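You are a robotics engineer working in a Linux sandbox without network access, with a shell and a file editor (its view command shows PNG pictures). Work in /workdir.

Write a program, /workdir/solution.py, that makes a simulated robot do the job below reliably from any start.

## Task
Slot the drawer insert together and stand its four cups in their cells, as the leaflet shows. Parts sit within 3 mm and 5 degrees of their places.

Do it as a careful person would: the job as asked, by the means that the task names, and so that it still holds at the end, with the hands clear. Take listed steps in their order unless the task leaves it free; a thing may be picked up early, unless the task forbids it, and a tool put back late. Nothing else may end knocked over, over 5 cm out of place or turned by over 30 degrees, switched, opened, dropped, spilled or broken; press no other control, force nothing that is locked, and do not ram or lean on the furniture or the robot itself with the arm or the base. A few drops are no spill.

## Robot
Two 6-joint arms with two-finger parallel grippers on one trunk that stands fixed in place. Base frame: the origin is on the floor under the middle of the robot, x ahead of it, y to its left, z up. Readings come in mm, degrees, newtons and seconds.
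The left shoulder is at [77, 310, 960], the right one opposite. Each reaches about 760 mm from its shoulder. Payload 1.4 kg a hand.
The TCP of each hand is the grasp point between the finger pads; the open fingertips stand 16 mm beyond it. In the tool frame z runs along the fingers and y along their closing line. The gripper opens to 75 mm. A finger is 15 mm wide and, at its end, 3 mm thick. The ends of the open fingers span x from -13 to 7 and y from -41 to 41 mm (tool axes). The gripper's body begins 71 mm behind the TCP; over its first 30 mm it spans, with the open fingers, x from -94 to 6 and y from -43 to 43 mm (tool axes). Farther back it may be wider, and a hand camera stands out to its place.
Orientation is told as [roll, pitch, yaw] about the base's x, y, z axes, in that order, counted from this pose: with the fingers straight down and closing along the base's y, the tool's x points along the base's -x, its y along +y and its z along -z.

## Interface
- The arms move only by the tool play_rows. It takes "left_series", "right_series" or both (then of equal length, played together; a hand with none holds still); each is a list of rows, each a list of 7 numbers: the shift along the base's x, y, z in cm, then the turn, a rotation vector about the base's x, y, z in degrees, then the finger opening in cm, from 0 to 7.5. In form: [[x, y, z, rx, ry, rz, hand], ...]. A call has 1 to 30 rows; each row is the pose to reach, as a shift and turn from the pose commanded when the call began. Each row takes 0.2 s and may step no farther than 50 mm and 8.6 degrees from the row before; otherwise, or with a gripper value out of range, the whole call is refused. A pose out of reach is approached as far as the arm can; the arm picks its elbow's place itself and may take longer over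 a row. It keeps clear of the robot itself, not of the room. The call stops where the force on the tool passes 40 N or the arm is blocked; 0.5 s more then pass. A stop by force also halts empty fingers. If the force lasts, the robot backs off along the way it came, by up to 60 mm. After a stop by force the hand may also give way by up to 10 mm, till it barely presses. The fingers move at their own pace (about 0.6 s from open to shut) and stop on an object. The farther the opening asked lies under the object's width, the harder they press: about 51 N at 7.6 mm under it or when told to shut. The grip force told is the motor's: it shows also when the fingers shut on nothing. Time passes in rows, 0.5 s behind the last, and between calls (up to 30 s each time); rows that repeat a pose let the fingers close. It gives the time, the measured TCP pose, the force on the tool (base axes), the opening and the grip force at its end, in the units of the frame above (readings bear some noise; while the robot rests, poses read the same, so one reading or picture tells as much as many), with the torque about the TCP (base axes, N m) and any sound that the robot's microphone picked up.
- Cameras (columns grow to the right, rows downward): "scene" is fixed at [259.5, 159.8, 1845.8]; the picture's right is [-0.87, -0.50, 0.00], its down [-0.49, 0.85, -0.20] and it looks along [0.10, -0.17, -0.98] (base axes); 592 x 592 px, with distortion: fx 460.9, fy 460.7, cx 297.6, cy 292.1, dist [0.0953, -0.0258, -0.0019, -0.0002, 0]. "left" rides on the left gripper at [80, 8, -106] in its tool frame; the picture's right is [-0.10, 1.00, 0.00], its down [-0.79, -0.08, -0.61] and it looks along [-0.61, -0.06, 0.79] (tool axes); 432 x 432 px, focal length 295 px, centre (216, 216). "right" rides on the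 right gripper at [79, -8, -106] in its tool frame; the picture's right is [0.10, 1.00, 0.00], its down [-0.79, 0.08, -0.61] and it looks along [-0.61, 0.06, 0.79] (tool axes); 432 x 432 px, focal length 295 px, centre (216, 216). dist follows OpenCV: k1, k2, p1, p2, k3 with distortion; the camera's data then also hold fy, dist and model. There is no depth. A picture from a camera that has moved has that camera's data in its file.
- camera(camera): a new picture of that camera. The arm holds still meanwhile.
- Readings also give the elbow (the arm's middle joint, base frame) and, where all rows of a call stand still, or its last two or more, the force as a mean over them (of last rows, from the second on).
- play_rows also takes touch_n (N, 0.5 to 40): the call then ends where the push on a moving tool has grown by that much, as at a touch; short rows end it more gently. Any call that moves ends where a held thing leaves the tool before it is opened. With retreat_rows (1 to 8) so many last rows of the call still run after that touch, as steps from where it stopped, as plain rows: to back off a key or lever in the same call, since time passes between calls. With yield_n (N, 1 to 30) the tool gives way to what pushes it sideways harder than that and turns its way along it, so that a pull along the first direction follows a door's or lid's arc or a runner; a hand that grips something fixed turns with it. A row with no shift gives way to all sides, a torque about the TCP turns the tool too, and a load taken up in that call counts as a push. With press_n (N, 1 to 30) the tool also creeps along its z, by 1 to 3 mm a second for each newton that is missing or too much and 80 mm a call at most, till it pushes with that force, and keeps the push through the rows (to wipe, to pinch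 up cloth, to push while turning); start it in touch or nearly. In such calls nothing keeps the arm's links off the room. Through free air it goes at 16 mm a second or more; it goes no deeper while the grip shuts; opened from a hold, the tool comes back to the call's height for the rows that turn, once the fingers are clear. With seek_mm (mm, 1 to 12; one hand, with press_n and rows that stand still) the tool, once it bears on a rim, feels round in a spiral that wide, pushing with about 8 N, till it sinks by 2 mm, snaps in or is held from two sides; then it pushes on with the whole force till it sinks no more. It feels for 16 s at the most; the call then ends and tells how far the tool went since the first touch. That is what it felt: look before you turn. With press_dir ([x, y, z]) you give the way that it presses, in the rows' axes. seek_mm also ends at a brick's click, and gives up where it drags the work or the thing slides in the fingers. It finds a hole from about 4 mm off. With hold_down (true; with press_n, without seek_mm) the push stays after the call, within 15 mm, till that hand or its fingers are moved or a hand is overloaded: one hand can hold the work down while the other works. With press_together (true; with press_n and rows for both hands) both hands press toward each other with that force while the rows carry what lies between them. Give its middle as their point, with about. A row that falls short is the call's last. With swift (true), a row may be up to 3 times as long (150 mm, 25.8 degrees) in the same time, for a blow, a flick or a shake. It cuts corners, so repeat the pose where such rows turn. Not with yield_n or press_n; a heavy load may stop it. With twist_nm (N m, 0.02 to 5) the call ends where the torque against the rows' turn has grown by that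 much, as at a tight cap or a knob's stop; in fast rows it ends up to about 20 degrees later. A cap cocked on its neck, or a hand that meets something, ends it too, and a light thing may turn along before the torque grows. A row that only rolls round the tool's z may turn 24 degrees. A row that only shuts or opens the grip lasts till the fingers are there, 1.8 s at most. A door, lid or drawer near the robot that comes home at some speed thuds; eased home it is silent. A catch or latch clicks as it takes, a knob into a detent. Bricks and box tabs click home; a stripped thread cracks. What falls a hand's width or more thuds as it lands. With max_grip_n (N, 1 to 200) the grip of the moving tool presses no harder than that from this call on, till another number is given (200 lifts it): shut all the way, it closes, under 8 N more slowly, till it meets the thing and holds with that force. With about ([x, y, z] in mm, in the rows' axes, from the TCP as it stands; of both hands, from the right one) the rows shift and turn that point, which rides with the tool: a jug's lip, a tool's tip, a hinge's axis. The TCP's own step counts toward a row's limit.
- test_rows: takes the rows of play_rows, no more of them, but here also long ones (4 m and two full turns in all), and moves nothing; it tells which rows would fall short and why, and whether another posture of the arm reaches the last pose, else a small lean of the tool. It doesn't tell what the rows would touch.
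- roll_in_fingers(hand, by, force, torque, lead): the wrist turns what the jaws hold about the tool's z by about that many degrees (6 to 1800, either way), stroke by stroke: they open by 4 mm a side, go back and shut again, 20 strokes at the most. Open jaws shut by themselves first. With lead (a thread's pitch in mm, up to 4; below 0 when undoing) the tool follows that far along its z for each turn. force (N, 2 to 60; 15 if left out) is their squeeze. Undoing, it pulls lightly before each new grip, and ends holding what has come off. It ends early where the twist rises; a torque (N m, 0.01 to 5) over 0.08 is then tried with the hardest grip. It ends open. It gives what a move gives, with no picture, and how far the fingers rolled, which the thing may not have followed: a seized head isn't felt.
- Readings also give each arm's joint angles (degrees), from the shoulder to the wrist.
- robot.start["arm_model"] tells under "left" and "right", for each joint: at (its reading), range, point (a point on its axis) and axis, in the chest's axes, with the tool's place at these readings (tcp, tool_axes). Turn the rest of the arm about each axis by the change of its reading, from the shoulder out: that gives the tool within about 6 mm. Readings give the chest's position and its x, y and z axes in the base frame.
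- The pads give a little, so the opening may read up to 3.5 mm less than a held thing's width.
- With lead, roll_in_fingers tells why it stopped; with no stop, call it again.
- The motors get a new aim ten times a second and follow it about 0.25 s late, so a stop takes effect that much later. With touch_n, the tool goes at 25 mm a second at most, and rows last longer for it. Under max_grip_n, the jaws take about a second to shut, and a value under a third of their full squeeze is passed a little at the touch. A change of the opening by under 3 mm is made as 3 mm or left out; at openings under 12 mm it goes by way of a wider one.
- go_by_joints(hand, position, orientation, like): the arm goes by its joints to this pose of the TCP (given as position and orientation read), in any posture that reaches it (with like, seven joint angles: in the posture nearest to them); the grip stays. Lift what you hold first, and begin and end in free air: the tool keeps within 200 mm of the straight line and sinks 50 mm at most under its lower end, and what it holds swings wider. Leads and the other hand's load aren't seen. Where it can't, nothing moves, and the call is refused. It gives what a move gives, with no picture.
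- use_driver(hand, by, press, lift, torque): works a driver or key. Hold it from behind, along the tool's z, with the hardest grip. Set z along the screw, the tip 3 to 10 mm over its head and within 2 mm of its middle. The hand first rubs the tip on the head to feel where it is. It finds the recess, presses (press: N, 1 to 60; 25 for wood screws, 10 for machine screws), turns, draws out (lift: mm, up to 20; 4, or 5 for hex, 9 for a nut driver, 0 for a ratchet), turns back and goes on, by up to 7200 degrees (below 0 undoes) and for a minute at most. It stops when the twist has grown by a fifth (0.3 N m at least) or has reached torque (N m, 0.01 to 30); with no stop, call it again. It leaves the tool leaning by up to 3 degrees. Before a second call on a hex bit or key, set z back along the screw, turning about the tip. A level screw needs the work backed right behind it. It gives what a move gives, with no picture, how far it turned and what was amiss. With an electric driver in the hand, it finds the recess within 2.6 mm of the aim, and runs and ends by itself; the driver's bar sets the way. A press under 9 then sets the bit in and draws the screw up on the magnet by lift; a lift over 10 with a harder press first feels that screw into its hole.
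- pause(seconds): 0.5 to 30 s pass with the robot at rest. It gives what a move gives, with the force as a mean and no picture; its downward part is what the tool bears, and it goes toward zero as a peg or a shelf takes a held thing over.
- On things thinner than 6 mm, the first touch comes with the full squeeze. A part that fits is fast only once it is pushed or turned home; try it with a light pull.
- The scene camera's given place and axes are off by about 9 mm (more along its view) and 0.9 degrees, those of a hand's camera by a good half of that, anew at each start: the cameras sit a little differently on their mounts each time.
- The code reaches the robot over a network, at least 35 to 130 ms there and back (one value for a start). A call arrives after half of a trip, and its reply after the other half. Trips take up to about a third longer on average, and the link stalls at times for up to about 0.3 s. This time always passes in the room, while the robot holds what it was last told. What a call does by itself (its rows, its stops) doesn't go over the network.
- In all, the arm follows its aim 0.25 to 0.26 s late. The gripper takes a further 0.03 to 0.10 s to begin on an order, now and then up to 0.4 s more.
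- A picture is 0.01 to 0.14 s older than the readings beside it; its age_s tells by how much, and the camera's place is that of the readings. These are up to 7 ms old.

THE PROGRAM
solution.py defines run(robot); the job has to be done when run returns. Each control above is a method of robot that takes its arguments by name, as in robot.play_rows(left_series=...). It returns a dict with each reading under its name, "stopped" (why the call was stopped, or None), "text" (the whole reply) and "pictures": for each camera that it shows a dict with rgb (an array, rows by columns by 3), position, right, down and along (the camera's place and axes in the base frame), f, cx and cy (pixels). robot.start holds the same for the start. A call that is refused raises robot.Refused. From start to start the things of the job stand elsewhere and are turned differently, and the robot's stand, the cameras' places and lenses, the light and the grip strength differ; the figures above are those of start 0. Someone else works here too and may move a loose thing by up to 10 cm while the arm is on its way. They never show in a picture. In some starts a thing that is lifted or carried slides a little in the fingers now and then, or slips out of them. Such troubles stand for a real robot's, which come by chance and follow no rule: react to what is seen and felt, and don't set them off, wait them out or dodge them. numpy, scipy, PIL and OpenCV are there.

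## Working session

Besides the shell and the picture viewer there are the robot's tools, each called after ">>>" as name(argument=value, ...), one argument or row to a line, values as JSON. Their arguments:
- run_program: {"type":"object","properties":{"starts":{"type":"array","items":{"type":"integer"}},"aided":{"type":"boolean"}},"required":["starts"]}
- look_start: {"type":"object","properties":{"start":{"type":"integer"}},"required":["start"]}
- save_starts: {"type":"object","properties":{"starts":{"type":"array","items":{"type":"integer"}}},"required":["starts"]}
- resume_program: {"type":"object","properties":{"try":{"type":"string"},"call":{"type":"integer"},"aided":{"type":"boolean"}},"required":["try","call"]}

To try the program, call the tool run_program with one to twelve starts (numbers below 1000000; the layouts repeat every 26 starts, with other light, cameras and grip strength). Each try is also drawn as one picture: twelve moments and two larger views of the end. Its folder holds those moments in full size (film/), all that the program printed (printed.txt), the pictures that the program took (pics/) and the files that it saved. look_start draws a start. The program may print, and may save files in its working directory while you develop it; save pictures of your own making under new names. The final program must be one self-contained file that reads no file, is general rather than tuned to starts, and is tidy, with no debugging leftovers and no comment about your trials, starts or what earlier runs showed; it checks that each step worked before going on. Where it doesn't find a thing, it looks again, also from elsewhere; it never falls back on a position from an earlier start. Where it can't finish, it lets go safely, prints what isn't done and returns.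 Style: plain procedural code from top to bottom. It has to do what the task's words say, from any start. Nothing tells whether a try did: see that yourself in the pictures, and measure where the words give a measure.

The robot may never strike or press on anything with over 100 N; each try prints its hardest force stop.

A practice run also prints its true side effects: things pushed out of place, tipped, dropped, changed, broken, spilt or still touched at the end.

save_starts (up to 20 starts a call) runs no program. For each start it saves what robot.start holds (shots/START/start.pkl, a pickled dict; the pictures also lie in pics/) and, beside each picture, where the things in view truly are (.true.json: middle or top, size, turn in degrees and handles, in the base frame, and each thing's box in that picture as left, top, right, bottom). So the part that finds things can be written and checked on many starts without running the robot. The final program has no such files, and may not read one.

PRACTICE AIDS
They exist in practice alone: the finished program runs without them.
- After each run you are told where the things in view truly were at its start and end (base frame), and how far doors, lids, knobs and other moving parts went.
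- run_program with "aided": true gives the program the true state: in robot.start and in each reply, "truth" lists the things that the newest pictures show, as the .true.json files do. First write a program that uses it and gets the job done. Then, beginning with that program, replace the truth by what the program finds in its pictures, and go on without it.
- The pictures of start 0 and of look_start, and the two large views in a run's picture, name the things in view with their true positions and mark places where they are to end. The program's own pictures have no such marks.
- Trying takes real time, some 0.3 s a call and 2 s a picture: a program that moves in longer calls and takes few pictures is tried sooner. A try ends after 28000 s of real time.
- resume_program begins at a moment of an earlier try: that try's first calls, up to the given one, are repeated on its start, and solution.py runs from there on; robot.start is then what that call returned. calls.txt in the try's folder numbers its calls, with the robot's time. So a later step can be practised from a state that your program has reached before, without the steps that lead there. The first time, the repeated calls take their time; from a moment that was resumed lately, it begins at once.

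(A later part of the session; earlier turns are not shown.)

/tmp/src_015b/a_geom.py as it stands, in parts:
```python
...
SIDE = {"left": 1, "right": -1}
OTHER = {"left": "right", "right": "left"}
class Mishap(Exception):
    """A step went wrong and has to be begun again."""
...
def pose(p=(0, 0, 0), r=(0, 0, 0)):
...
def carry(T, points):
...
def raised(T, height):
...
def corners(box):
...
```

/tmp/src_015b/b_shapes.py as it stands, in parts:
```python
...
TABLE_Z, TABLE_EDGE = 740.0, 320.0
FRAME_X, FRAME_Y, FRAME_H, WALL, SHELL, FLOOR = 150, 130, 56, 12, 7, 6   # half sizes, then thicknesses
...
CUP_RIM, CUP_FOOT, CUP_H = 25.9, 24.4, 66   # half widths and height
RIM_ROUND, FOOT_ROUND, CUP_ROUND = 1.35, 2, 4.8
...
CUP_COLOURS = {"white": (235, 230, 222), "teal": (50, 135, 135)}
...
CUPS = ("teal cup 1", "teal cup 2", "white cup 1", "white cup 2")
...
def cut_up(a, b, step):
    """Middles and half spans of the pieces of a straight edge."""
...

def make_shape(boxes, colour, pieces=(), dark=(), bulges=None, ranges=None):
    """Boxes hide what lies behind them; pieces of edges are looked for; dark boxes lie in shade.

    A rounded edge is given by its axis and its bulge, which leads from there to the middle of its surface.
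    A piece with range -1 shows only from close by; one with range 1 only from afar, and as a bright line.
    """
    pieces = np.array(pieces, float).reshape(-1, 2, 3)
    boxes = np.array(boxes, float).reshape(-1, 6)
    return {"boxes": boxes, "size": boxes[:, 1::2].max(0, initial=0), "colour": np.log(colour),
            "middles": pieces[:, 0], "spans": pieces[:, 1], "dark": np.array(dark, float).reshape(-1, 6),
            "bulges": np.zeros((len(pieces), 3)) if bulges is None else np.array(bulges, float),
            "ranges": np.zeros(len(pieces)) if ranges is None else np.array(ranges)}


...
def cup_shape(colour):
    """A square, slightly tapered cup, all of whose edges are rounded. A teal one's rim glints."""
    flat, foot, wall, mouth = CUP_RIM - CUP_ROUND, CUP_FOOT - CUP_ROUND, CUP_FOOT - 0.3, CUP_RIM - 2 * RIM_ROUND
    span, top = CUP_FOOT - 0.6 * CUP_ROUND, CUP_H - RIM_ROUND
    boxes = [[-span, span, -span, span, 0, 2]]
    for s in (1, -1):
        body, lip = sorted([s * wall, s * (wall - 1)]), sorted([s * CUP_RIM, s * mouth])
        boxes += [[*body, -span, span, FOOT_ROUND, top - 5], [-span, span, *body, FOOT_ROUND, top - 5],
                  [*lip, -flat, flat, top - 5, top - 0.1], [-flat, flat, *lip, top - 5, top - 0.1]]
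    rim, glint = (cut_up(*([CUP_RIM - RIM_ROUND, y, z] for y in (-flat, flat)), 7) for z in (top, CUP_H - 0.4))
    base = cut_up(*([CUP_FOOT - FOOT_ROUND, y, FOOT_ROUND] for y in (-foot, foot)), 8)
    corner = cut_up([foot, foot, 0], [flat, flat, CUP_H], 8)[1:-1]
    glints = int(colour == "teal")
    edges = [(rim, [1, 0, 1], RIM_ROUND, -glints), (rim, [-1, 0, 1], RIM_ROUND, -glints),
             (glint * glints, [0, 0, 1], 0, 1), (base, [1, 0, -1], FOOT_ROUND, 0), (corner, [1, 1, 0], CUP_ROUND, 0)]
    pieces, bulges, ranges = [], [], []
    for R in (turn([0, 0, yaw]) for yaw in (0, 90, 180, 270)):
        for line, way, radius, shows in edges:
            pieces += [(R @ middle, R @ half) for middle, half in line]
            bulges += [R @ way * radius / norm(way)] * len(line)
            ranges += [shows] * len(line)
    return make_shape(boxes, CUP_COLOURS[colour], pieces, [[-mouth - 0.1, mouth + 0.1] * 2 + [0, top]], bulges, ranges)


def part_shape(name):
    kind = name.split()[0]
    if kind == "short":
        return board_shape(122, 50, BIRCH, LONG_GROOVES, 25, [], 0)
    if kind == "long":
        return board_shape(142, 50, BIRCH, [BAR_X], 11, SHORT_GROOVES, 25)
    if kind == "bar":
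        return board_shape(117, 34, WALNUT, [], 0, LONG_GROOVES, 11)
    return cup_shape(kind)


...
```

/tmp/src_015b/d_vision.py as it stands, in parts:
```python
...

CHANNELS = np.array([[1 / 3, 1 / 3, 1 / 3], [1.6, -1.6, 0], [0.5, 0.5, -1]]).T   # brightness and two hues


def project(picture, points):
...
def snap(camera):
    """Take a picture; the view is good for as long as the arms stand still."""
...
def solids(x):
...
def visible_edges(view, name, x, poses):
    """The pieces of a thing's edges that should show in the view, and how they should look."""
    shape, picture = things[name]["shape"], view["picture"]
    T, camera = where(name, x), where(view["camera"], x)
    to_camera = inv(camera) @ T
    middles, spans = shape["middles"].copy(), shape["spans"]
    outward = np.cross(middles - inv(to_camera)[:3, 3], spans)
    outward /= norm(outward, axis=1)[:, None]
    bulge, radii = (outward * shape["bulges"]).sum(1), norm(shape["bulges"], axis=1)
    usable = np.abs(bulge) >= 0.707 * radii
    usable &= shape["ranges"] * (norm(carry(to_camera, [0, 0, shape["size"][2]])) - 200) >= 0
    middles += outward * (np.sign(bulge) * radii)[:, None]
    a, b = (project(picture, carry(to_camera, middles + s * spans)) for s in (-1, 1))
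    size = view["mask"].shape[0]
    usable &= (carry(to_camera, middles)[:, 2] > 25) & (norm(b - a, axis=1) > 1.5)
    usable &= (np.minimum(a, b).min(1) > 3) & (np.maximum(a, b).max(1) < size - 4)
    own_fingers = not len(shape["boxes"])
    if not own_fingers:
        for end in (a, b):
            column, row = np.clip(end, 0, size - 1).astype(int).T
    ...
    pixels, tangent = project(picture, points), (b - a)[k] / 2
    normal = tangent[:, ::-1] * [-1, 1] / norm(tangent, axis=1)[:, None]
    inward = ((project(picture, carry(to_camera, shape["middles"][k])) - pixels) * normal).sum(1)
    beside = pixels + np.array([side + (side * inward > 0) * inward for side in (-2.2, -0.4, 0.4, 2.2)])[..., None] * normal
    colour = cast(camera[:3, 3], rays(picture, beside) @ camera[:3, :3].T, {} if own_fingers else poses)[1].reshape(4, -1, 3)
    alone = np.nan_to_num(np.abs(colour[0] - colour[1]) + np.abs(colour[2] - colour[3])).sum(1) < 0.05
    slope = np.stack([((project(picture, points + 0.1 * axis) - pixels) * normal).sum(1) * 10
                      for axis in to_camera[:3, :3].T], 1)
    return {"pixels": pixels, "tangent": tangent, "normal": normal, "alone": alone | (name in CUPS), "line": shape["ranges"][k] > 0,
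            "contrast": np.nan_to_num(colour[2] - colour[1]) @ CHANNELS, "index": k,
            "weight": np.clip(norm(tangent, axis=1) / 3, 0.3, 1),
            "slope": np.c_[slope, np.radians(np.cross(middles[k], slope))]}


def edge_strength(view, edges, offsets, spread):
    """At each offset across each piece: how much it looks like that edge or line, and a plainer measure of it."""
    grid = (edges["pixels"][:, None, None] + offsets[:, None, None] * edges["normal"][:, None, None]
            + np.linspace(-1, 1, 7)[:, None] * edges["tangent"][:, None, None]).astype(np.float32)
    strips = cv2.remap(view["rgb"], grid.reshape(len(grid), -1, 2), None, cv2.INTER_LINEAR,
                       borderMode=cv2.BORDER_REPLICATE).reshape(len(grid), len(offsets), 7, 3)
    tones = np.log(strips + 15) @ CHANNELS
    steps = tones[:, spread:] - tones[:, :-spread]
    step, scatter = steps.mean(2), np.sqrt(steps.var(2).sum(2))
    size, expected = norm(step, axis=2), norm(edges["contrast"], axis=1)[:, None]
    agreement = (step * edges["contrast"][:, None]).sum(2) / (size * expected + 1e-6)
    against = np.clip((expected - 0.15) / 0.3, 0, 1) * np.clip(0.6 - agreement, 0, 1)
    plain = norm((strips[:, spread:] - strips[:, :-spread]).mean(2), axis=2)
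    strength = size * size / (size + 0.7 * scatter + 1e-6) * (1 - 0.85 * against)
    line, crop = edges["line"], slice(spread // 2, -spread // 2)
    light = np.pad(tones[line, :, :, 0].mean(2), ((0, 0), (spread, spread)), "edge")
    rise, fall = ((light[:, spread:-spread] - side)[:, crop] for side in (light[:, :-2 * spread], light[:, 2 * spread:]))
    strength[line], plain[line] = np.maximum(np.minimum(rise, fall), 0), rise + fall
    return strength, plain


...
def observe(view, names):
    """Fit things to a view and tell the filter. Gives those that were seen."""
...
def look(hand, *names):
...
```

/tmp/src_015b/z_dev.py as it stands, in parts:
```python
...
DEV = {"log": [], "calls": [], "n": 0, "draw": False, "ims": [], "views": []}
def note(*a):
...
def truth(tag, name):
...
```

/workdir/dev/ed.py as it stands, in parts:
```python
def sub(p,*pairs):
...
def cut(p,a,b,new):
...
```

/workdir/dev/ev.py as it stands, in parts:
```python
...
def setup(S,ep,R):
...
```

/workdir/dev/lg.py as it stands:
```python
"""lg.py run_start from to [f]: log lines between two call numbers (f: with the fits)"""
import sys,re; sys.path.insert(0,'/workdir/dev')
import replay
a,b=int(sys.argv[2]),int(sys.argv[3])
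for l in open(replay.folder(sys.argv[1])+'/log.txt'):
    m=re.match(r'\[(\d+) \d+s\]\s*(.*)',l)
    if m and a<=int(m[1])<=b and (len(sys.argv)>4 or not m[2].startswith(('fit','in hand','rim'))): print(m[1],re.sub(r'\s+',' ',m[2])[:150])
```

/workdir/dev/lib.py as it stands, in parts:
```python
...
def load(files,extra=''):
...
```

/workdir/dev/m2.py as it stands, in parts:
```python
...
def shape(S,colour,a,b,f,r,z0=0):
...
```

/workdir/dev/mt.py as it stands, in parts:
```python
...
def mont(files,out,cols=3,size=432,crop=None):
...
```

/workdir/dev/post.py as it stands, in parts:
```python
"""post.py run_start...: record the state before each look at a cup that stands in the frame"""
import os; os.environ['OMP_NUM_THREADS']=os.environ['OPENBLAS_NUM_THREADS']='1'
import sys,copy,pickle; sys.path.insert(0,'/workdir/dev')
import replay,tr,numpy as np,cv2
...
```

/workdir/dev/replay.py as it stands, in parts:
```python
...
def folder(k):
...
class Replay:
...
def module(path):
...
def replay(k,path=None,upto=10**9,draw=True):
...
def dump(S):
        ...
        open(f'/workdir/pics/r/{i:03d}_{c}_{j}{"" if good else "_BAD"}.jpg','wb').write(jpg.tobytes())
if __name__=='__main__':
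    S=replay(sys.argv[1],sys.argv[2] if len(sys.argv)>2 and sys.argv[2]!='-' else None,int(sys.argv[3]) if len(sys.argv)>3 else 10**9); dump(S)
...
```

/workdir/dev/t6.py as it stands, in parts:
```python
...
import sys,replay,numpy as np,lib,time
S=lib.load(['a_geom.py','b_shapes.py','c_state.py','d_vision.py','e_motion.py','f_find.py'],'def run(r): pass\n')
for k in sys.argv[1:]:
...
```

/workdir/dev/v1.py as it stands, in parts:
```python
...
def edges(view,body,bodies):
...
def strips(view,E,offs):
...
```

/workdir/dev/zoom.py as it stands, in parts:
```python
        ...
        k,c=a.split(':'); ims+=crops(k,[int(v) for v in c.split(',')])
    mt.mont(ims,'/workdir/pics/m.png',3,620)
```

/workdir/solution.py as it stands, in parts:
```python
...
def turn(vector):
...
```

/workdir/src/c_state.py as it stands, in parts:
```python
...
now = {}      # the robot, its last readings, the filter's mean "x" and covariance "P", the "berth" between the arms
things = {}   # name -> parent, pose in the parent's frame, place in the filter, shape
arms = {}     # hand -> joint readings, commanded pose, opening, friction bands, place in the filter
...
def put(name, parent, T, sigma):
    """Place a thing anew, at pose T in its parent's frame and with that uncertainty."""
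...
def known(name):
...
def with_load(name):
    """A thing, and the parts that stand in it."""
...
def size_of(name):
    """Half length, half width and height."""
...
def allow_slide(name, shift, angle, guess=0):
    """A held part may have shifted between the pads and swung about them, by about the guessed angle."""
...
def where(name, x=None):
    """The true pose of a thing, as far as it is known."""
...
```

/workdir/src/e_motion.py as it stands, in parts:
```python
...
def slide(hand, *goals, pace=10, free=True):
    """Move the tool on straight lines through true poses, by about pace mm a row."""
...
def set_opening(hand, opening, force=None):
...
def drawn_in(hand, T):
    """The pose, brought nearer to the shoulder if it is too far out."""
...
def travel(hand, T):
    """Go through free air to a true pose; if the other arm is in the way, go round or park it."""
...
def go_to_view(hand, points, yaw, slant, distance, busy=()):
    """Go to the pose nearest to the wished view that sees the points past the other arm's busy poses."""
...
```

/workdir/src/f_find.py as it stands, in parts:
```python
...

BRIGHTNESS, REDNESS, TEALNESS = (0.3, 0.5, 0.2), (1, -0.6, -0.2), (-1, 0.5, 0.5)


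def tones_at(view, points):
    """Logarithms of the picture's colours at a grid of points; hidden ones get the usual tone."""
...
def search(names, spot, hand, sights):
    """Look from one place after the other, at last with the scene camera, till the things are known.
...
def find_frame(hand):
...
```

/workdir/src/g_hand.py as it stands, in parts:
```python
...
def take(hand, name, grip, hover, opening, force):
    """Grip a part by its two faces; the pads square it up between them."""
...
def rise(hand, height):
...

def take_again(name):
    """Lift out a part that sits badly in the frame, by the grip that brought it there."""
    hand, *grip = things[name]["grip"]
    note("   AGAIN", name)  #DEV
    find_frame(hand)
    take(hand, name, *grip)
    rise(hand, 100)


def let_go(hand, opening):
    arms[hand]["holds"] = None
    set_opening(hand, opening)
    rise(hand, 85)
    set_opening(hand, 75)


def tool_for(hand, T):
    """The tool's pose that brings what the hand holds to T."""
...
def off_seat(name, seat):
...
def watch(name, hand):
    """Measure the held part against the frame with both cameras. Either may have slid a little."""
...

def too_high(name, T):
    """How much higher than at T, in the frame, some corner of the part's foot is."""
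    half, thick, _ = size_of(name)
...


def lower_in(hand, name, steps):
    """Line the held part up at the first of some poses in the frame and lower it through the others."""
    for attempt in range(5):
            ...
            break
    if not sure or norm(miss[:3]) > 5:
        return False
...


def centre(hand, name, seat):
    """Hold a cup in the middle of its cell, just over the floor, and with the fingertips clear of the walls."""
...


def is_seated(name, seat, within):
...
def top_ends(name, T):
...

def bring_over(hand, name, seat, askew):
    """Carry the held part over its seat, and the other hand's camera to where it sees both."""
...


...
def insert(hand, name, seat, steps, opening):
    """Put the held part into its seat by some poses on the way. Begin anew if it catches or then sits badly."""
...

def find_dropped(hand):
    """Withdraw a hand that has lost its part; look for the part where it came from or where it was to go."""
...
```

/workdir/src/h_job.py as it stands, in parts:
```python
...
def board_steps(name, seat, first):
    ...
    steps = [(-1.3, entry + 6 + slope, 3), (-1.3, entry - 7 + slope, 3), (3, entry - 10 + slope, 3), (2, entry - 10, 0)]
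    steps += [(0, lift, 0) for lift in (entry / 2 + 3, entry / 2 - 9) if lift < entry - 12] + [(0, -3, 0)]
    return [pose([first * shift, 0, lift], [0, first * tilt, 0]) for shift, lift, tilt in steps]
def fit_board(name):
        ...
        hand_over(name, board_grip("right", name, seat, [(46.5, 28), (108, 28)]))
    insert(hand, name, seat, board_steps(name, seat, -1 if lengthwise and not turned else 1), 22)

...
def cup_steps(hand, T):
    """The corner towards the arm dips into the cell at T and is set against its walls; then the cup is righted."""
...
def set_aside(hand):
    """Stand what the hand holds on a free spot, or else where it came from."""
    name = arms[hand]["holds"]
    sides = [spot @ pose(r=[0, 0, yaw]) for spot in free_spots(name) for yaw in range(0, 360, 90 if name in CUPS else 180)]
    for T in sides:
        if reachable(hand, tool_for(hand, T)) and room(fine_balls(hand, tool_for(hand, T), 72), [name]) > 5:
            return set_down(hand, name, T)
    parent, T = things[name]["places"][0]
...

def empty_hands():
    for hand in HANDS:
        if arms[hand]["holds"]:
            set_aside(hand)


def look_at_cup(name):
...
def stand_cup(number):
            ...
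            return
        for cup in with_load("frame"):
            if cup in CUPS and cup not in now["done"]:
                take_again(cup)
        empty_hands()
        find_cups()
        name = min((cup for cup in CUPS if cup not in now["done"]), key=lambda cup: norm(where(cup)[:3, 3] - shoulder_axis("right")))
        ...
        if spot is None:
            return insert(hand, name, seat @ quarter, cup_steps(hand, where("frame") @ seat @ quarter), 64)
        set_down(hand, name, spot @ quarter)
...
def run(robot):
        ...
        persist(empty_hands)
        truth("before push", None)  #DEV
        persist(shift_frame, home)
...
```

```bash
cd /workdir; python3 - <<'E'
import glob,re,collections,numpy as np
H=collections.defaultdict(list)
for d in sorted(glob.glob('runs/01[4-7]_start*')):
    try: L=open(d+'/log.txt').read().split('\n')
    except: continue
    k=0; cur=None; hs=[]
    for l in L:
        m=re.search(r'===== (fit_board (\w+)|(teal|white))',l)
        if m: cur=m[2] or 'cup'
        if ' hover ' in l: hs=[]
        m=re.search(r'step \[.*high (\S+) F \[(.*)\]',l)
        if m: hs.append(float(m[1])); H[cur,len(hs)].append((float(m[1]),float(m[2].split()[2])))
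        if 'NOT IN' in l: print(d[5:],l.split()[0],cur,hs)
for k in sorted(H):
    v=np.array(H[k]); print(k,len(v),'high',np.percentile(v[:,0],[5,50,90,99,100]).round(1),'Fz',np.percentile(v[:,1],[5,50,95]).round(1))
E
cat /tmp/post.log
```

```text
015_start107 [71 short [-5.2, -0.5, 10.1]
015_start107 [198 long []
015_start108 [400 cup [2.6, 1.3, 3.5, 8.3]
015_start119 [296 bar [3.2, 2.7, 1.2, 7.6]
015_start120 [71 short [0.4, 5.1, -5.7, 0.7, 7.7]
015_start120 [399 cup [4.3, 0.3, 14.1]
015_start120 [423 cup [3.8, -0.4, 7.8]
015_start120 [457 cup [2.6, -1.1, 9.6]
015_start121 [183 long []
015_start121 [213 long []
015_start121 [243 long []
015_start121 [273 long []
015_start121 [303 long []
015_start121 [333 long []
015_start121 [363 long []
015_start121 [394 long []
015_start121 [424 long []
015_start121 [454 long []
015_start122 [61 short [2.7, 6.6, 9.9]
015_start122 [201 long [1.1, 0.5, 9.2]
015_start125 [152 short [3.0, 6.0, 6.0, 17.4]
015_start125 [236 long []
015_start125 [268 long []
015_start125 [393 long [6.6, 5.0, 9.9]
015_start125 [420 long [1.2, 4.8, 8.7]
015_start125 [597 cup [1.0, 1.3, 10.9]
016_start132 [166 long []
016_start133 [179 long [0.5, -0.9, 10.6]
016_start133 [217 long [0.8, -0.1, 9.4]
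016_start133 [238 long [-3.3, -2.4, 9.0]
016_start133 [262 long [5.0, -3.8, 11.3]
016_start138 [335 cup [1.6, -1.2, 14.3]
016_start140 [197 long [6.9, 9.7]
016_start141 [353 bar [0.0, 1.1, 2.5, 8.5]
016_start147 [395 cup [2.7, 0.0, 10.1]
016_start147 [514 cup []
016_start147 [633 cup []
016_start147 [767 cup []
016_start147 [797 cup []
016_start147 [827 cup []
016_start147 [857 cup []
016_start147 [913 cup []
016_start147 [943 cup []
016_start147 [976 cup [1.7, 0.9, 10.3]
016_start147 [1006 cup []
016_start147 [1062 cup []
016_start151 [209 long [1.3, -1.2, 9.8]
016_start155 [342 bar [4.4, 10.2]
017_start159 [179 long [2.3, 1.0, 8.8]
017_start159 [202 long [0.4, 0.1, 7.8]
017_start159 [224 long [-0.4, 0.8, 9.2]
017_start159 [305 long [-0.6, -1.4, 0.7, -2.3, 1.1, 9.5]
017_start168 [194 long [6.1, 1.3, 9.7]
017_start168 [281 long [6.9, 0.9, 2.3, 0.5, 8.0]
017_start170 [144 long [3.1, 0.8, 8.5]
017_start170 [357 cup [3.2, 0.4, 11.7]
('bar', 1) 40 high [-1.   1.   3.2  4.3  4.4] Fz [0.9 2.1 3.1]
('bar', 2) 40 high [-1.9 -0.   3.   8.4 10.2] Fz [-0.6  0.4  1.6]
('bar', 3) 39 high [-2.7  0.2  1.6  2.6  2.6] Fz [-1.9 -1.1  1.8]
('bar', 4) 39 high [-1.4  0.9  4.5  8.2  8.5] Fz [-0.9  2.1  4.8]
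('bar', 5) 37 high [1.  1.8 2.7 4.1 4.6] Fz [0.3 3.2 4.8]
('cup', 1) 157 high [-2.4  0.5  2.7  5.9  7.1] Fz [1.4 2.3 3.2]
('cup', 2) 157 high [-2.1 -0.3  0.8  2.2  2.4] Fz [-2.6 -1.2 -0.2]
('cup', 3) 157 high [-0.9  1.9  4.7 12.8 14.3] Fz [-1.7 -0.6  0.6]
('cup', 4) 149 high [-3.1  0.5  3.4  6.3  8.3] Fz [0.4 2.1 3.2]
('long', 1) 129 high [-1.2  1.   3.4  6.9  7.1] Fz [1.  2.2 3.1]
('long', 2) 129 high [-2.3  0.8  2.3  4.9  9.7] Fz [-2.  -0.9  2.7]
('long', 3) 128 high [ 0.9  4.3  7.6 10.4 11.3] Fz [-1.1 -0.2  1. ]
('long', 4) 115 high [-1.6  0.5  2.3  4.9  5.5] Fz [1.1 2.1 3. ]
('long', 5) 115 high [-1.4  0.9  2.3  7.1  8. ] Fz [1.2 2.2 3. ]
('long', 6) 114 high [2.8 3.3 4.  5.2 9.5] Fz [2.8 4.7 6.3]
('short', 1) 86 high [-2.1  1.8  4.6  6.7  6.9] Fz [-0.9  1.9  3.1]
('short', 2) 86 high [-2.8 -0.2  4.4  6.8  7.2] Fz [-1.3  0.2  2.6]
('short', 3) 86 high [-5.6 -0.8  2.7  9.9 10.1] Fz [-2.2 -1.1  2. ]
('short', 4) 84 high [-4.1  1.3  3.9  9.  17.4] Fz [-1.8  1.8  2.8]
('short', 5) 83 high [-2.   1.4  4.   6.3  7.7] Fz [0.6 1.9 3.2]
('short', 6) 82 high [2.7 3.4 4.2 6.  7.5] Fz [2.2 4.3 5.6]
```

```bash
sleep 420; cat /tmp/post.log; cd /workdir; python3 dev/lg.py 16_147 480 640 | cut -c1-150 | head -60
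```

```text
All dividers, the bar and the cups are in their places.
16_131 6
All dividers, the bar and the cups are in their places.
16_130 6
Gave up: the right arm's way is blocked.
Not in place: long 1, long 2, long 3, bar, teal cup 1, teal cup 2, white cup 1, white cup 2.
16_132 0
All dividers, the bar and the cups are in their places.
16_137 7
All dividers, the bar and the cups are in their places.
16_133 8
All dividers, the bar and the cups are in their places.
16_139 6
All dividers, the bar and the cups are in their places.
16_138 6
All dividers, the bar and the cups are in their places.
16_140 6
All dividers, the bar and the cups are in their places.
16_141 6
482 grip teal cup 1 [-2.92 -0.25 -3.6 -0.04 -0.11 0.08] gap 50.80 42.50
484 parks left -91.04
486 view left -90 70 332.95
494 hover [-9.94 -3.61 -6.14 -0.79 1.64 0.23] True
499 hover [-1.97 -0.13 1.94 -0.18 0.47 0.17] True
504 hover [-4.23 -4.65 -1.72 -0.69 0.8 -0.09] True
509 hover [-2.24 -3.38 -0.85 -0.61 0.62 -0.13] True
514 hover [-4.6 -4.32 -2.03 -0.68 0.9 -0.1 ] True
514 NOT IN
516 view left -80 60 372.95
524 hover [-6.18 -2.66 -1.8 -0.57 0.87 0.16] True
529 hover [-2.53 -2.78 -1.16 -0.39 0.66 -0.13] True
534 hover [-3.01 -3.16 -1.56 -0.49 0.63 -0.18] True
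539 hover [-2.63 -2.92 -1.54 -0.44 0.63 -0.17] True
544 hover [-3.18 -3.03 -1.57 -0.45 0.68 -0.13] True
547 step [-6.78 -5.25 -3.58 -0.93 1.12 -0.03] high -2.7 F [0.3 0.7 1.2]
550 step [-1.66 -0.03 -2.22 -0.3 0.34 0.02] high -1.9 F [ 6.9 5.3 -1.8]
553 step [-2.21 -1.17 0.59 -0.12 0.58 0.06] high 0.9 F [-7.9 -7. -2. ]
556 step [-3.36 -2.71 -0.68 -0.32 0.48 -0.42] high -0.3 F [ 1.2 -0.2 2.1]
560 centre [-0.94 -0.54 3.72]
560 tilt [-0.09 0.09 -0.12] tool [0. 1.]
561 TRUTH held teal cup 1
563 TRUTH open teal cup 1
566 TRUTH risen teal cup 1
567 SEAT teal cup 1 [ 0.6 0.1 -0.02] [-0. 0.01 -0.14] True
567 ===== stand_cup 3
567 ===== white cup 2 [ 657.96 -315.46] [46.5 30.25]
567 view right -1.48 45 250
569 plan 1 1.6 1.6 right 3 0 35 None
583 grip white cup 2 [ 8.08 -3.43 2.99 0.58 1.15 -0.14] gap 71.80 0.10
585 MISHAP the right hand missed the white cup 2
585 ===== stand_cup 3
585 ===== white cup 2 [ 656.53 -315.6 ] [46.5 30.25]
585 view right -1.50 45 250
587 plan 1 1.6 1.6 right 0 0 35 None
602 grip white cup 2 [ 1.91 -0.82 -2.15 0.29 0.68 -0.22] gap 51.00 40.70
605 view left -90 70 332.95
613 hover [-8.23 -5.64 -4.1 -0.83 1.46 -0.32] True
618 hover [-4.76 -5.1 -2.34 -0.96 0.88 -0.41] True
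623 hover [-6.29 -2.93 -1.95 -0.52 1.99 -0.09] True
628 hover [-5.71 -4.36 -3.7 -0.8 1.09 -0.08] True
633 hover [-4.55 -2.94 -2.88 -0.49 0.89 -0.36] True
633 NOT IN
635 view left -95 70 332.95
```

```bash
cd /workdir; cat > dev/evp.py <<'E'
"""evp.py solution [colour]: rerun the looks at cups that stand in the frame; errors against the truth"""
import os; os.environ['OMP_NUM_THREADS']=os.environ['OPENBLAS_NUM_THREADS']='1'
import sys,glob,copy,pickle; sys.path.insert(0,'/workdir/dev')
import replay,ev,tr,numpy as np,cv2
from multiprocessing import Pool
cv2.setNumThreads(1)
def one(arg):
    f,path,col=arg
    eps=pickle.load(open(f,'rb'))
    if not eps: return []
    S=replay.module(path); S.DEV['replay']=True; R=replay.Replay(replay.folder(eps[0]['run'])); out=[]; got={}
    def tf(view,found,fit):
        for n,s in found.items(): got.setdefault(n,(s.sum(),len(s)))
    S.trace_fit=tf
    for ep in eps:
        cups=[n for n in ep['seats'] if col in n]
        if not cups or ep['truth'] is None: continue
        ev.setup(S,ep,R); R.i=ep['i']; got.clear()
        for n,seat in ep['seats'].items(): S.put(n,'frame',seat,[2.5,2.5,.5,.3,.3,1])
        seen=S.look(ep['hand'],*ep['names']); cam=S.where(ep['hand']+' camera')[:3,3]
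        for n in cups:
            seat=ep['seats'][n]; j=np.linalg.norm(tr.CELLS*ep['facing']-seat[:2,3],axis=1).argmin(); o=ep['truth'].get(j)
            if o is None: continue
            m=S.off_seat(n,seat); e=(seat[:3,:3]@m[:3]+seat[:3,:3]@np.cross(np.radians(m[3:]),[0,0,33]))[:2]*ep['facing']
            d=cam-S.carry(S.where(n),[0,0,66])
            out.append(dict(run=ep['run'],i=ep['i']+1,hand=ep['hand'],name=n,cell=j,seen=n in seen,got=got.get(n,(0,0)),err=e-o[:2],true=o,dist=np.linalg.norm(d),slant=np.degrees(np.arccos(d[2]/np.linalg.norm(d))),end=len(ep['seats'])>1 or ep['tag']=='before push',way=(S.inv(S.where('frame'))[:3,:3]@d)[:2]/np.linalg.norm(d[:2])))
    return out
def report(res):
    for tag,sel in (('watch',lambda r:not r['end'] and r['slant']>47),('again',lambda r:not r['end'] and r['slant']<=47),('end',lambda r:r['end'])):
        r=[x for x in res if sel(x) and x['got'][1]>=10]
        if not r: continue
        E=np.array([x['err'] for x in r if x['seen']]); W=np.array([x['way'] for x in r if x['seen']]); sh=[x['got'][0]/x['got'][1] for x in r]
        print(f"{tag:6s} n {len(r)} seen {len(E)} share",np.percentile(sh,[0,10,50,90]),'mean',E.mean(0),'sd',E.std(0),'max',np.abs(E).max(0),'toward cam %.2f'%(E*W).sum(1).mean())
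if __name__=='__main__':
    np.set_printoptions(precision=2,suppress=True,linewidth=200)
    col=sys.argv[2] if len(sys.argv)>2 else 'teal'
    res=sum(Pool(2).map(one,[(f,sys.argv[1],col) for f in sorted(glob.glob('/tmp/post_*.pkl'))],1),[]); pickle.dump(res,open('/tmp/evp.pkl','wb')); report(res)
E
sleep 500; grep -c '^1' /tmp/post.log
```

```text
16
```

```bash
cd /workdir; cp -r src /tmp/src_017; cp solution.py /tmp/s017.py; cat dev/ed.py; python3 - <<'E'
import sys; sys.path.insert(0,'dev')
from ed import *
g='g_hand.py'
import os
print(os.getcwd())
E
```

```text
def sub(p,*pairs):
    p='/workdir/src/'+p; s=open(p).read()
    for a,b in pairs:
        assert a in s,(p,a); s=s.replace(a,b)
    open(p,'w').write(s)
def cut(p,a,b,new):
    p='/workdir/src/'+p; s=open(p).read(); i=s.index(a); j=s.index(b,i) if b else len(s); open(p,'w').write(s[:i]+new+s[j:])
/workdir
```

```bash
cd /workdir; python3 - <<'E'
import sys; sys.path.insert(0,'dev')
from ed import *
g='g_hand.py'
cut(g,'def take_again(name):','def let_go(','')
cut(g,'def too_high(name, T):','def lower_in(','''def foot_corners(name, T):
    """The corners of a part's foot, as seen from a pose in the frame."""
    half, thick, _ = size_of(name)
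    return carry(inv(where("frame") @ T) @ where(name), corners([-half, half, -thick, thick, 0, 0]))


def too_high(name, T):
    return foot_corners(name, T)[:, 2].max()


def is_deep(name):
    """Whether a part is so far down in the frame that pulling it out might lift other things."""
    return (np.abs(foot_corners(name, np.eye(4))) < [FRAME_X, FRAME_Y, FRAME_H - 14]).all()


def work_down(hand, name, T):
    """Lower the held part to a pose in the frame, rocking it if it sticks. True if it gets there."""
    for shifts in ([(0, 0, 0)], [(2, 1, -4), (-2, -1, -4), (0, 0, -4)]):
        slide(hand, *(tool_for(hand, where("frame") @ T @ pose(shift)) for shift in shifts), pace=4 / len(shifts), free=False)
        watch(name, hand)
        note("   step" if len(shifts) == 1 else "   ROCK", off_seat(name, T), "high %.1f" % too_high(name, T), "F", np.array(now["reply"][hand + "_ft_force"]))  #DEV
        if too_high(name, T) < 7.5:
            return True
    return False


''')
cut(g,'    if not sure or norm(miss[:3]) > 5:','def centre(','''    return sure and norm(miss[:3]) < 5 and (all(work_down(hand, name, T) for T in steps[1:]) or is_deep(name))


''')
cut(g,'def bring_over(','def find_dropped(','''def over_seat(hand, seat, height):
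    """The tool's pose with the held part over its seat, at that height above the table."""
    return drawn_in(hand, tool_for(hand, raised(where("frame") @ seat, height - seat[2, 3])))


def bring_over(hand, name, seat):
    height = where(name)[2, 3] - TABLE_Z
    if height < 80:
        rise(hand, max(30, 90 - height))
    find_frame(OTHER[hand])
    travel(hand, over_seat(hand, seat, 100))


def post_watcher(hand, name, seat, askew):
    """Bring the other hand's camera to where it sees the held part and its seat. True if the frame is there."""
    watcher, half = OTHER[hand], size_of(name)[0]
    yaw = -SIDE[watcher] * (askew + (20 if abs(seat[1, 0]) > 0.5 else 75))
    busy = [over_seat(hand, seat, height) for height in (100, seat[2, 3])]
    go_to_view(watcher, top_ends(name, where("frame") @ seat), yaw, 50, 240 + half / 2, busy)
    allow_slide(name, 3, 100 / half + 1)
    return "frame" in look(watcher, "frame", name) + look(hand, "frame", name)


def leave_in(hand, name, seat):
    drop = abs(too_high(name, seat))
    put(name, "frame", seat, [2.5, 2.5, 0.5, 0.3, 0.3, 1] if name in CUPS else [1, 1, 1.5 + drop / 2, 0.7, 0.5, 0.5])
    let_go(hand, 64 if name in CUPS else 22)


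def release(hand, name, seat, within):
    """Set a part right in its seat, let go and measure it, if in doubt from more sides. True if it sits well."""
    if name in CUPS:
        centre(hand, name, seat)
        note("   tilt", off_seat(name, seat)[3:], "tool", (inv(where("frame")) @ where(hand))[:2, 1]); truth("held", name); arms[hand]["holds"] = None; set_opening(hand, 64); truth("open", name)  #DEV
    else:
        work_down(hand, name, raised(seat, -3))
    leave_in(hand, name, seat)
    if name in CUPS: truth("risen", name)  #DEV
    seen = False
    for viewer, yaw in ((OTHER[hand], None), (hand, 40), (OTHER[hand], 40)):
        if yaw:
            go_to_view(viewer, top_ends(name, where(name)), -yaw * SIDE[viewer], 35, 220 + size_of(name)[0])
        seen |= name in look(viewer, "frame", name)
        note("   SEAT" if yaw is None else "   AGAIN seat", name, seat[:3, :3] @ off_seat(name, seat)[:3], off_seat(name, seat)[3:], seen)  #DEV
        if seen and is_seated(name, seat, within):
            return True
    things[name]["known"] = seen
    if not seen:
        raise Mishap(f"the {name} did not stay in its place")
    return False


def insert(hand, name, seat, steps):
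    """Put a part into its seat by some poses on the way.

    If it catches at the top, begin anew. If it sits badly in the end, grip it again and set it right where it is.
    """
    things[name]["places"][1:] = [("frame", seat)]
    within = 2.5
    for attempt in range(6):
        if not arms[hand]["holds"]:
            note("   AGAIN", name)  #DEV
            find_frame(hand)
            take(hand, name, *things[name]["grip"][1:])
        deep = is_deep(name)
        if not deep:
            bring_over(hand, name, seat)
        things["frame"]["known"] = post_watcher(hand, name, seat, 20 * (attempt % 2)) or deep
        if deep or known("frame") and lower_in(hand, name, [seat @ step for step in steps]):
            if release(hand, name, seat, within):
                return mark_done(name, seat)
            within += 0.3
        else: note("   NOT IN")  #DEV
    raise Mishap(f"the {name} does not go into its place")


def mark_done(name, seat):
    put(name, "frame", seat, np.zeros(6))
    now["done"][name] = seat


''')
h='h_job.py'
sub(h,(' if lift < entry - 12] + [(0, -3, 0)]',' if lift < entry - 12]'),
 ('-1 if lengthwise and not turned else 1), 22)','-1 if lengthwise and not turned else 1))'),
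 ('''        for cup in with_load("frame"):
            if cup in CUPS and cup not in now["done"]:
                take_again(cup)
        empty_hands()
''','''        empty_hands()
        for cup in with_load("frame"):
            if cup in CUPS and cup not in now["done"]:
                hand, seat = things[cup]["grip"][0], things[cup]["places"][1][1]
                return insert(hand, cup, seat, cup_steps(hand, where("frame") @ seat))
'''),
 ('where("frame") @ seat @ quarter), 64)','where("frame") @ seat @ quarter))'),
 ('''    name = arms[hand]["holds"]
    sides =''','''    name = arms[hand]["holds"]
    if is_deep(name):
        return leave_in(hand, name, things[name]["places"][1][1])
    rise(hand, 40)
    sides ='''),
 ('''"""Stand what the hand holds on a free spot, or else where it came from."""''','''"""Leave what the hand holds in the frame if it is in it; else stand it on a free spot, or where it came from."""'''))
E
grep -n "take_again" src/*; grep -c '^1' /tmp/post.log
```

```text
18
```

```bash
cd /workdir; while pgrep -f dev/post.py >/dev/null; do sleep 5; done; grep -c '^1' /tmp/post.log; time python3 dev/evp.py /tmp/s017.py teal; 
```

```text
24
watch  n 52 seen 34 share [0.13 0.25 0.59 0.8 ] mean [0.01 0.12] sd [0.83 0.68] max [2.27 2.74] toward cam 0.06
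again  n 24 seen 21 share [0.42 0.5  0.74 0.9 ] mean [0.4  0.35] sd [0.77 0.55] max [1.57 1.77] toward cam -0.55
end    n 84 seen 78 share [0.34 0.51 0.73 0.88] mean [0.4  0.19] sd [0.76 0.61] max [2.  1.9] toward cam -0.37
real	1m14.218s
user	2m15.345s
sys	0m0.602s
```

```bash
cd /workdir; cp /tmp/evp.pkl /tmp/evp_teal0.pkl; python3 dev/evp.py /tmp/s017.py white; cat > dev/crop.py <<'E'
"""crop.py solution n seed: crops of teal cups in their cells with the model drawn at the true place"""
import sys,glob,pickle,random; sys.path.insert(0,'/workdir/dev')
import replay,ev,tr,mt,numpy as np,cv2
S=replay.module(sys.argv[1]); S.DEV['replay']=True; random.seed(int(sys.argv[3])); size=380; ims=[]
res=pickle.load(open('/tmp/evp_teal0.pkl','rb')); res=[r for r in res if r['got'][1]>=10 and eval(sys.argv[4])]; random.shuffle(res)
for r in res[:int(sys.argv[2])]:
    ep=[e for e in pickle.load(open(f"/tmp/post_{r['run']}.pkl",'rb')) if e['i']+1==r['i']][0]; R=replay.Replay(replay.folder(r['run'])); ev.setup(S,ep,R); R.i=ep['i']; n=r['name']
    T=S.pose([*(r['true'][:2]*ep['facing']),0])@ep['seats'][n]; S.put(n,'frame',T,np.zeros(6)); view=S.snap(ep['hand']); S.observe(view,['frame'])
    e=S.visible_edges(view,n,S.now['x'],S.solids(S.now['x'])); P=e['pixels']; c=(P.min(0)+P.max(0))/2; rr=(P.max(0)-P.min(0)).max()/2+8; s=size/(2*rr)
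    M=np.array([[s,0,size/2-s*c[0]],[0,s,size/2-s*c[1]]]); im=cv2.warpAffine(view['picture']['rgb'][...,::-1].copy(),M,(size,size),flags=cv2.INTER_CUBIC)
    f=lambda q:tuple(np.rint((M[:,:2]@q+M[:,2])*16).astype(int).tolist())
    for p,t in zip(P,e['tangent']): cv2.line(im,f(p-t*.3),f(p+t*.3),(0,0,255),1,cv2.LINE_AA,4)
    cv2.putText(im,f"{r['run']} {r['i']} {r['got'][0]:.0f}/{r['got'][1]} x{s:.1f}",(4,16),0,.5,(0,255,255),1); ims.append(im)
mt.mont(ims,'/workdir/pics/m.png',5,size)
E
python3 dev/crop.py /tmp/s017.py 20 1 "r['got'][0]/r['got'][1]<.55"
```

```text
watch  n 42 seen 42 share [0.75 0.82 0.89 0.93] mean [ 0.26 -0.5 ] sd [0.64 1.03] max [1.49 2.05] toward cam -0.63
again  n 1 seen 1 share [0.92 0.92 0.92 0.92] mean [0.83 0.04] sd [0. 0.] max [0.83 0.04] toward cam -0.68
end    n 84 seen 84 share [0.83 0.91 0.94 0.97] mean [0.68 0.07] sd [0.84 0.74] max [2.13 1.68] toward cam -0.70
```

View /workdir/pics/m.png

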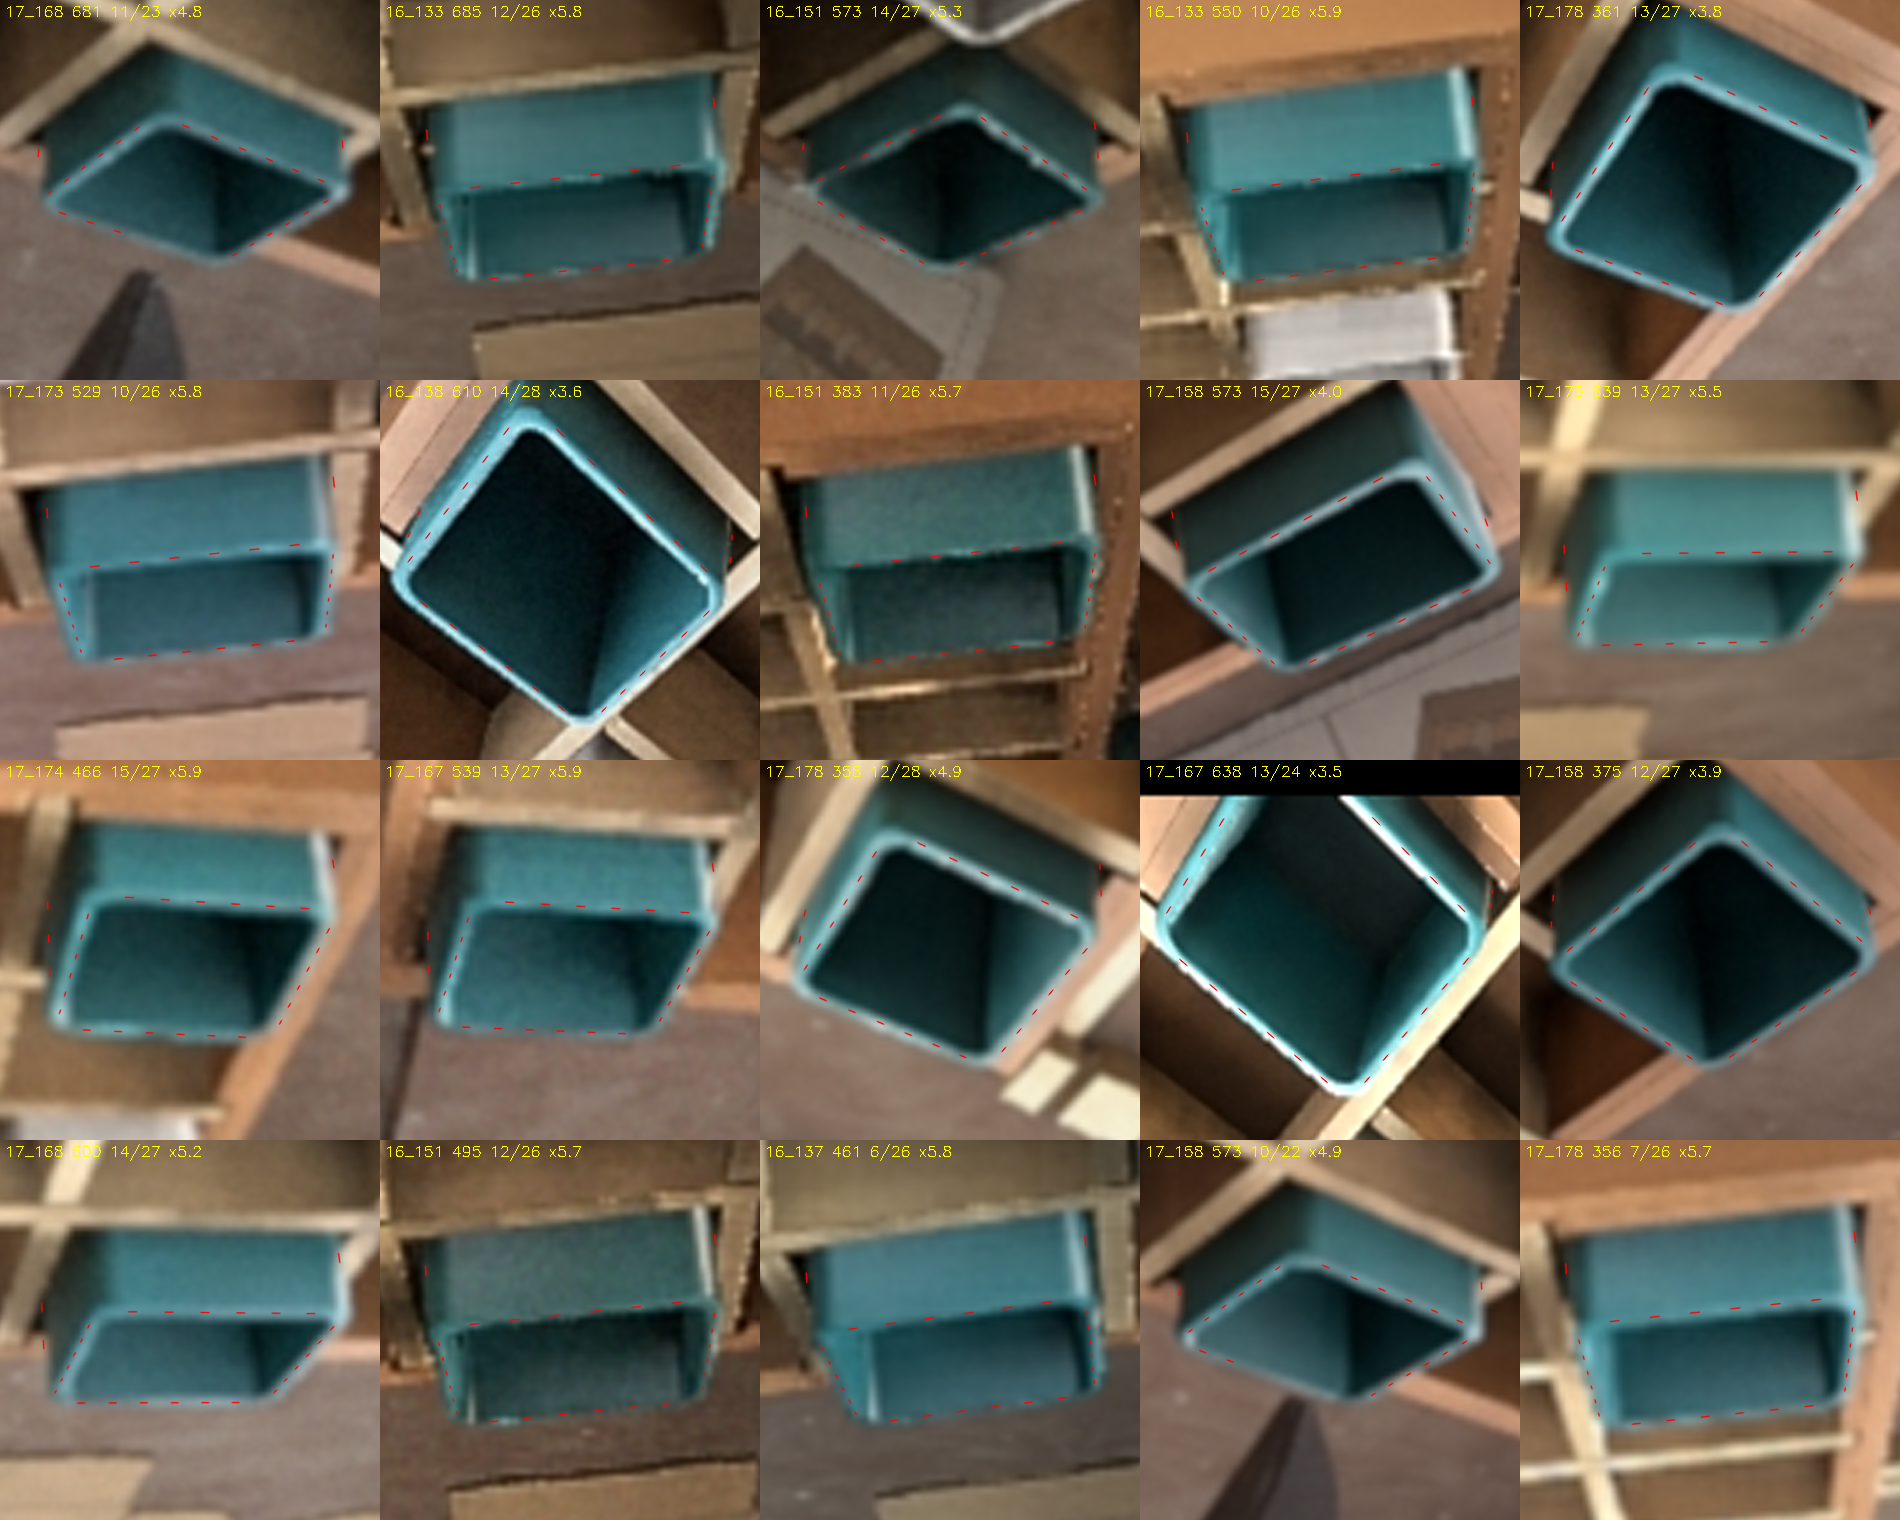

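```bash
cd /workdir; python3 - <<'E'
import sys; sys.path.insert(0,'dev')
from ed import *
b='b_shapes.py'
sub(b,('bulges=None, ranges=None)','bulges=None, teal=None)'),
('''    A piece with range -1 shows only from close by; one with range 1 only from afar, and as a bright line.
''','''    Pieces that are marked teal are looked for by that hue alone, since glints mislead there.
'''),
('"ranges": np.zeros(len(pieces)) if ranges is None else np.array(ranges)}','"teal": np.zeros(len(pieces)) if teal is None else np.array(teal)}'),
(''' A teal one's rim glints."""''','"""'),
('''    rim, glint = (cut_up(*([CUP_RIM - RIM_ROUND, y, z] for y in (-flat, flat)), 7) for z in (top, CUP_H - 0.4))
''','''    rim = cut_up(*([CUP_RIM - RIM_ROUND, y, top] for y in (-flat, flat)), 7)
'''))
cut(b,'    glints = int(','def part_shape','''    edges = [(rim, [1, 0, 1], RIM_ROUND), (rim, [-1, 0, 1], RIM_ROUND), (base, [1, 0, -1], FOOT_ROUND), (corner, [1, 1, 0], CUP_ROUND)]
    pieces, bulges, teal = [], [], []
    for R in (turn([0, 0, yaw]) for yaw in (0, 90, 180, 270)):
        for line, way, radius in edges:
            pieces += [(R @ middle, R @ half) for middle, half in line]
            bulges += [R @ way * radius / norm(way)] * len(line)
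            teal += [colour == "teal" and way[0] > 0] * len(line)
    return make_shape(boxes, CUP_COLOURS[colour], pieces, [[-mouth - 0.1, mouth + 0.1] * 2 + [0, top]], bulges, teal)


''')
d='d_vision.py'
sub(d,('''    usable &= shape["ranges"] * (norm(carry(to_camera, [0, 0, shape["size"][2]])) - 200) >= 0
''',''),
('''"alone": alone | (name in CUPS), "line": shape["ranges"][k] > 0,
            "contrast": np.nan_to_num(colour[2] - colour[1]) @ CHANNELS, "index": k,
''','''"alone": alone | (name in CUPS), "index": k,
            "contrast": np.nan_to_num(colour[2] - colour[1]) @ CHANNELS, "teal side": shape["teal"][k] * np.sign(inward),
'''),
('how much it looks like that edge or line,','how much it looks like that edge,'),
('''CHANNELS = np.array([[1 / 3, 1 / 3, 1 / 3], [1.6, -1.6, 0], [0.5, 0.5, -1]]).T   # brightness and two hues
''','''CHANNELS = np.array([[1 / 3, 1 / 3, 1 / 3], [1.6, -1.6, 0], [0.5, 0.5, -1]]).T   # brightness and two hues
BRIGHTNESS, REDNESS, TEALNESS = (0.3, 0.5, 0.2), (1, -0.6, -0.2), (-1, 0.5, 0.5)
'''))
cut(d,'    line, crop = edges["line"]','    return strength, plain','''    teal, side = edges["teal side"] != 0, edges["teal side"][:, None]
    hue = strips.mean(2) @ TEALNESS
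    plain[teal] = (side * (hue[:, spread:] - hue[:, :-spread]))[teal]
    strength[teal] = np.maximum(plain[teal], 0) / 100
''')
sub('f_find.py',('''BRIGHTNESS, REDNESS, TEALNESS = (0.3, 0.5, 0.2), (1, -0.6, -0.2), (-1, 0.5, 0.5)


''','\n'))
E
python3 dev/build.py; cp solution.py /tmp/sH1.py; python3 dev/evp.py /tmp/sH1.py teal; head -5 src/f_find.py
```

```text
1793 lines
watch  n 52 seen 52 share [0.72 0.8  0.89 0.93] mean [ 0.11 -0.17] sd [0.76 0.87] max [2.61 1.75] toward cam -0.44
again  n 24 seen 24 share [0.81 0.85 0.88 0.93] mean [0.5  0.21] sd [0.67 0.64] max [1.58 1.58] toward cam -0.64
end    n 84 seen 84 share [0.68 0.77 0.86 0.93] mean [0.67 0.08] sd [0.93 0.72] max [2.7  1.51] toward cam -0.72
# ---------------------------------------------------------------- spotting things in a picture


def tones_at(view, points):
    """Logarithms of the picture's colours at a grid of points; hidden ones get the usual tone."""
```

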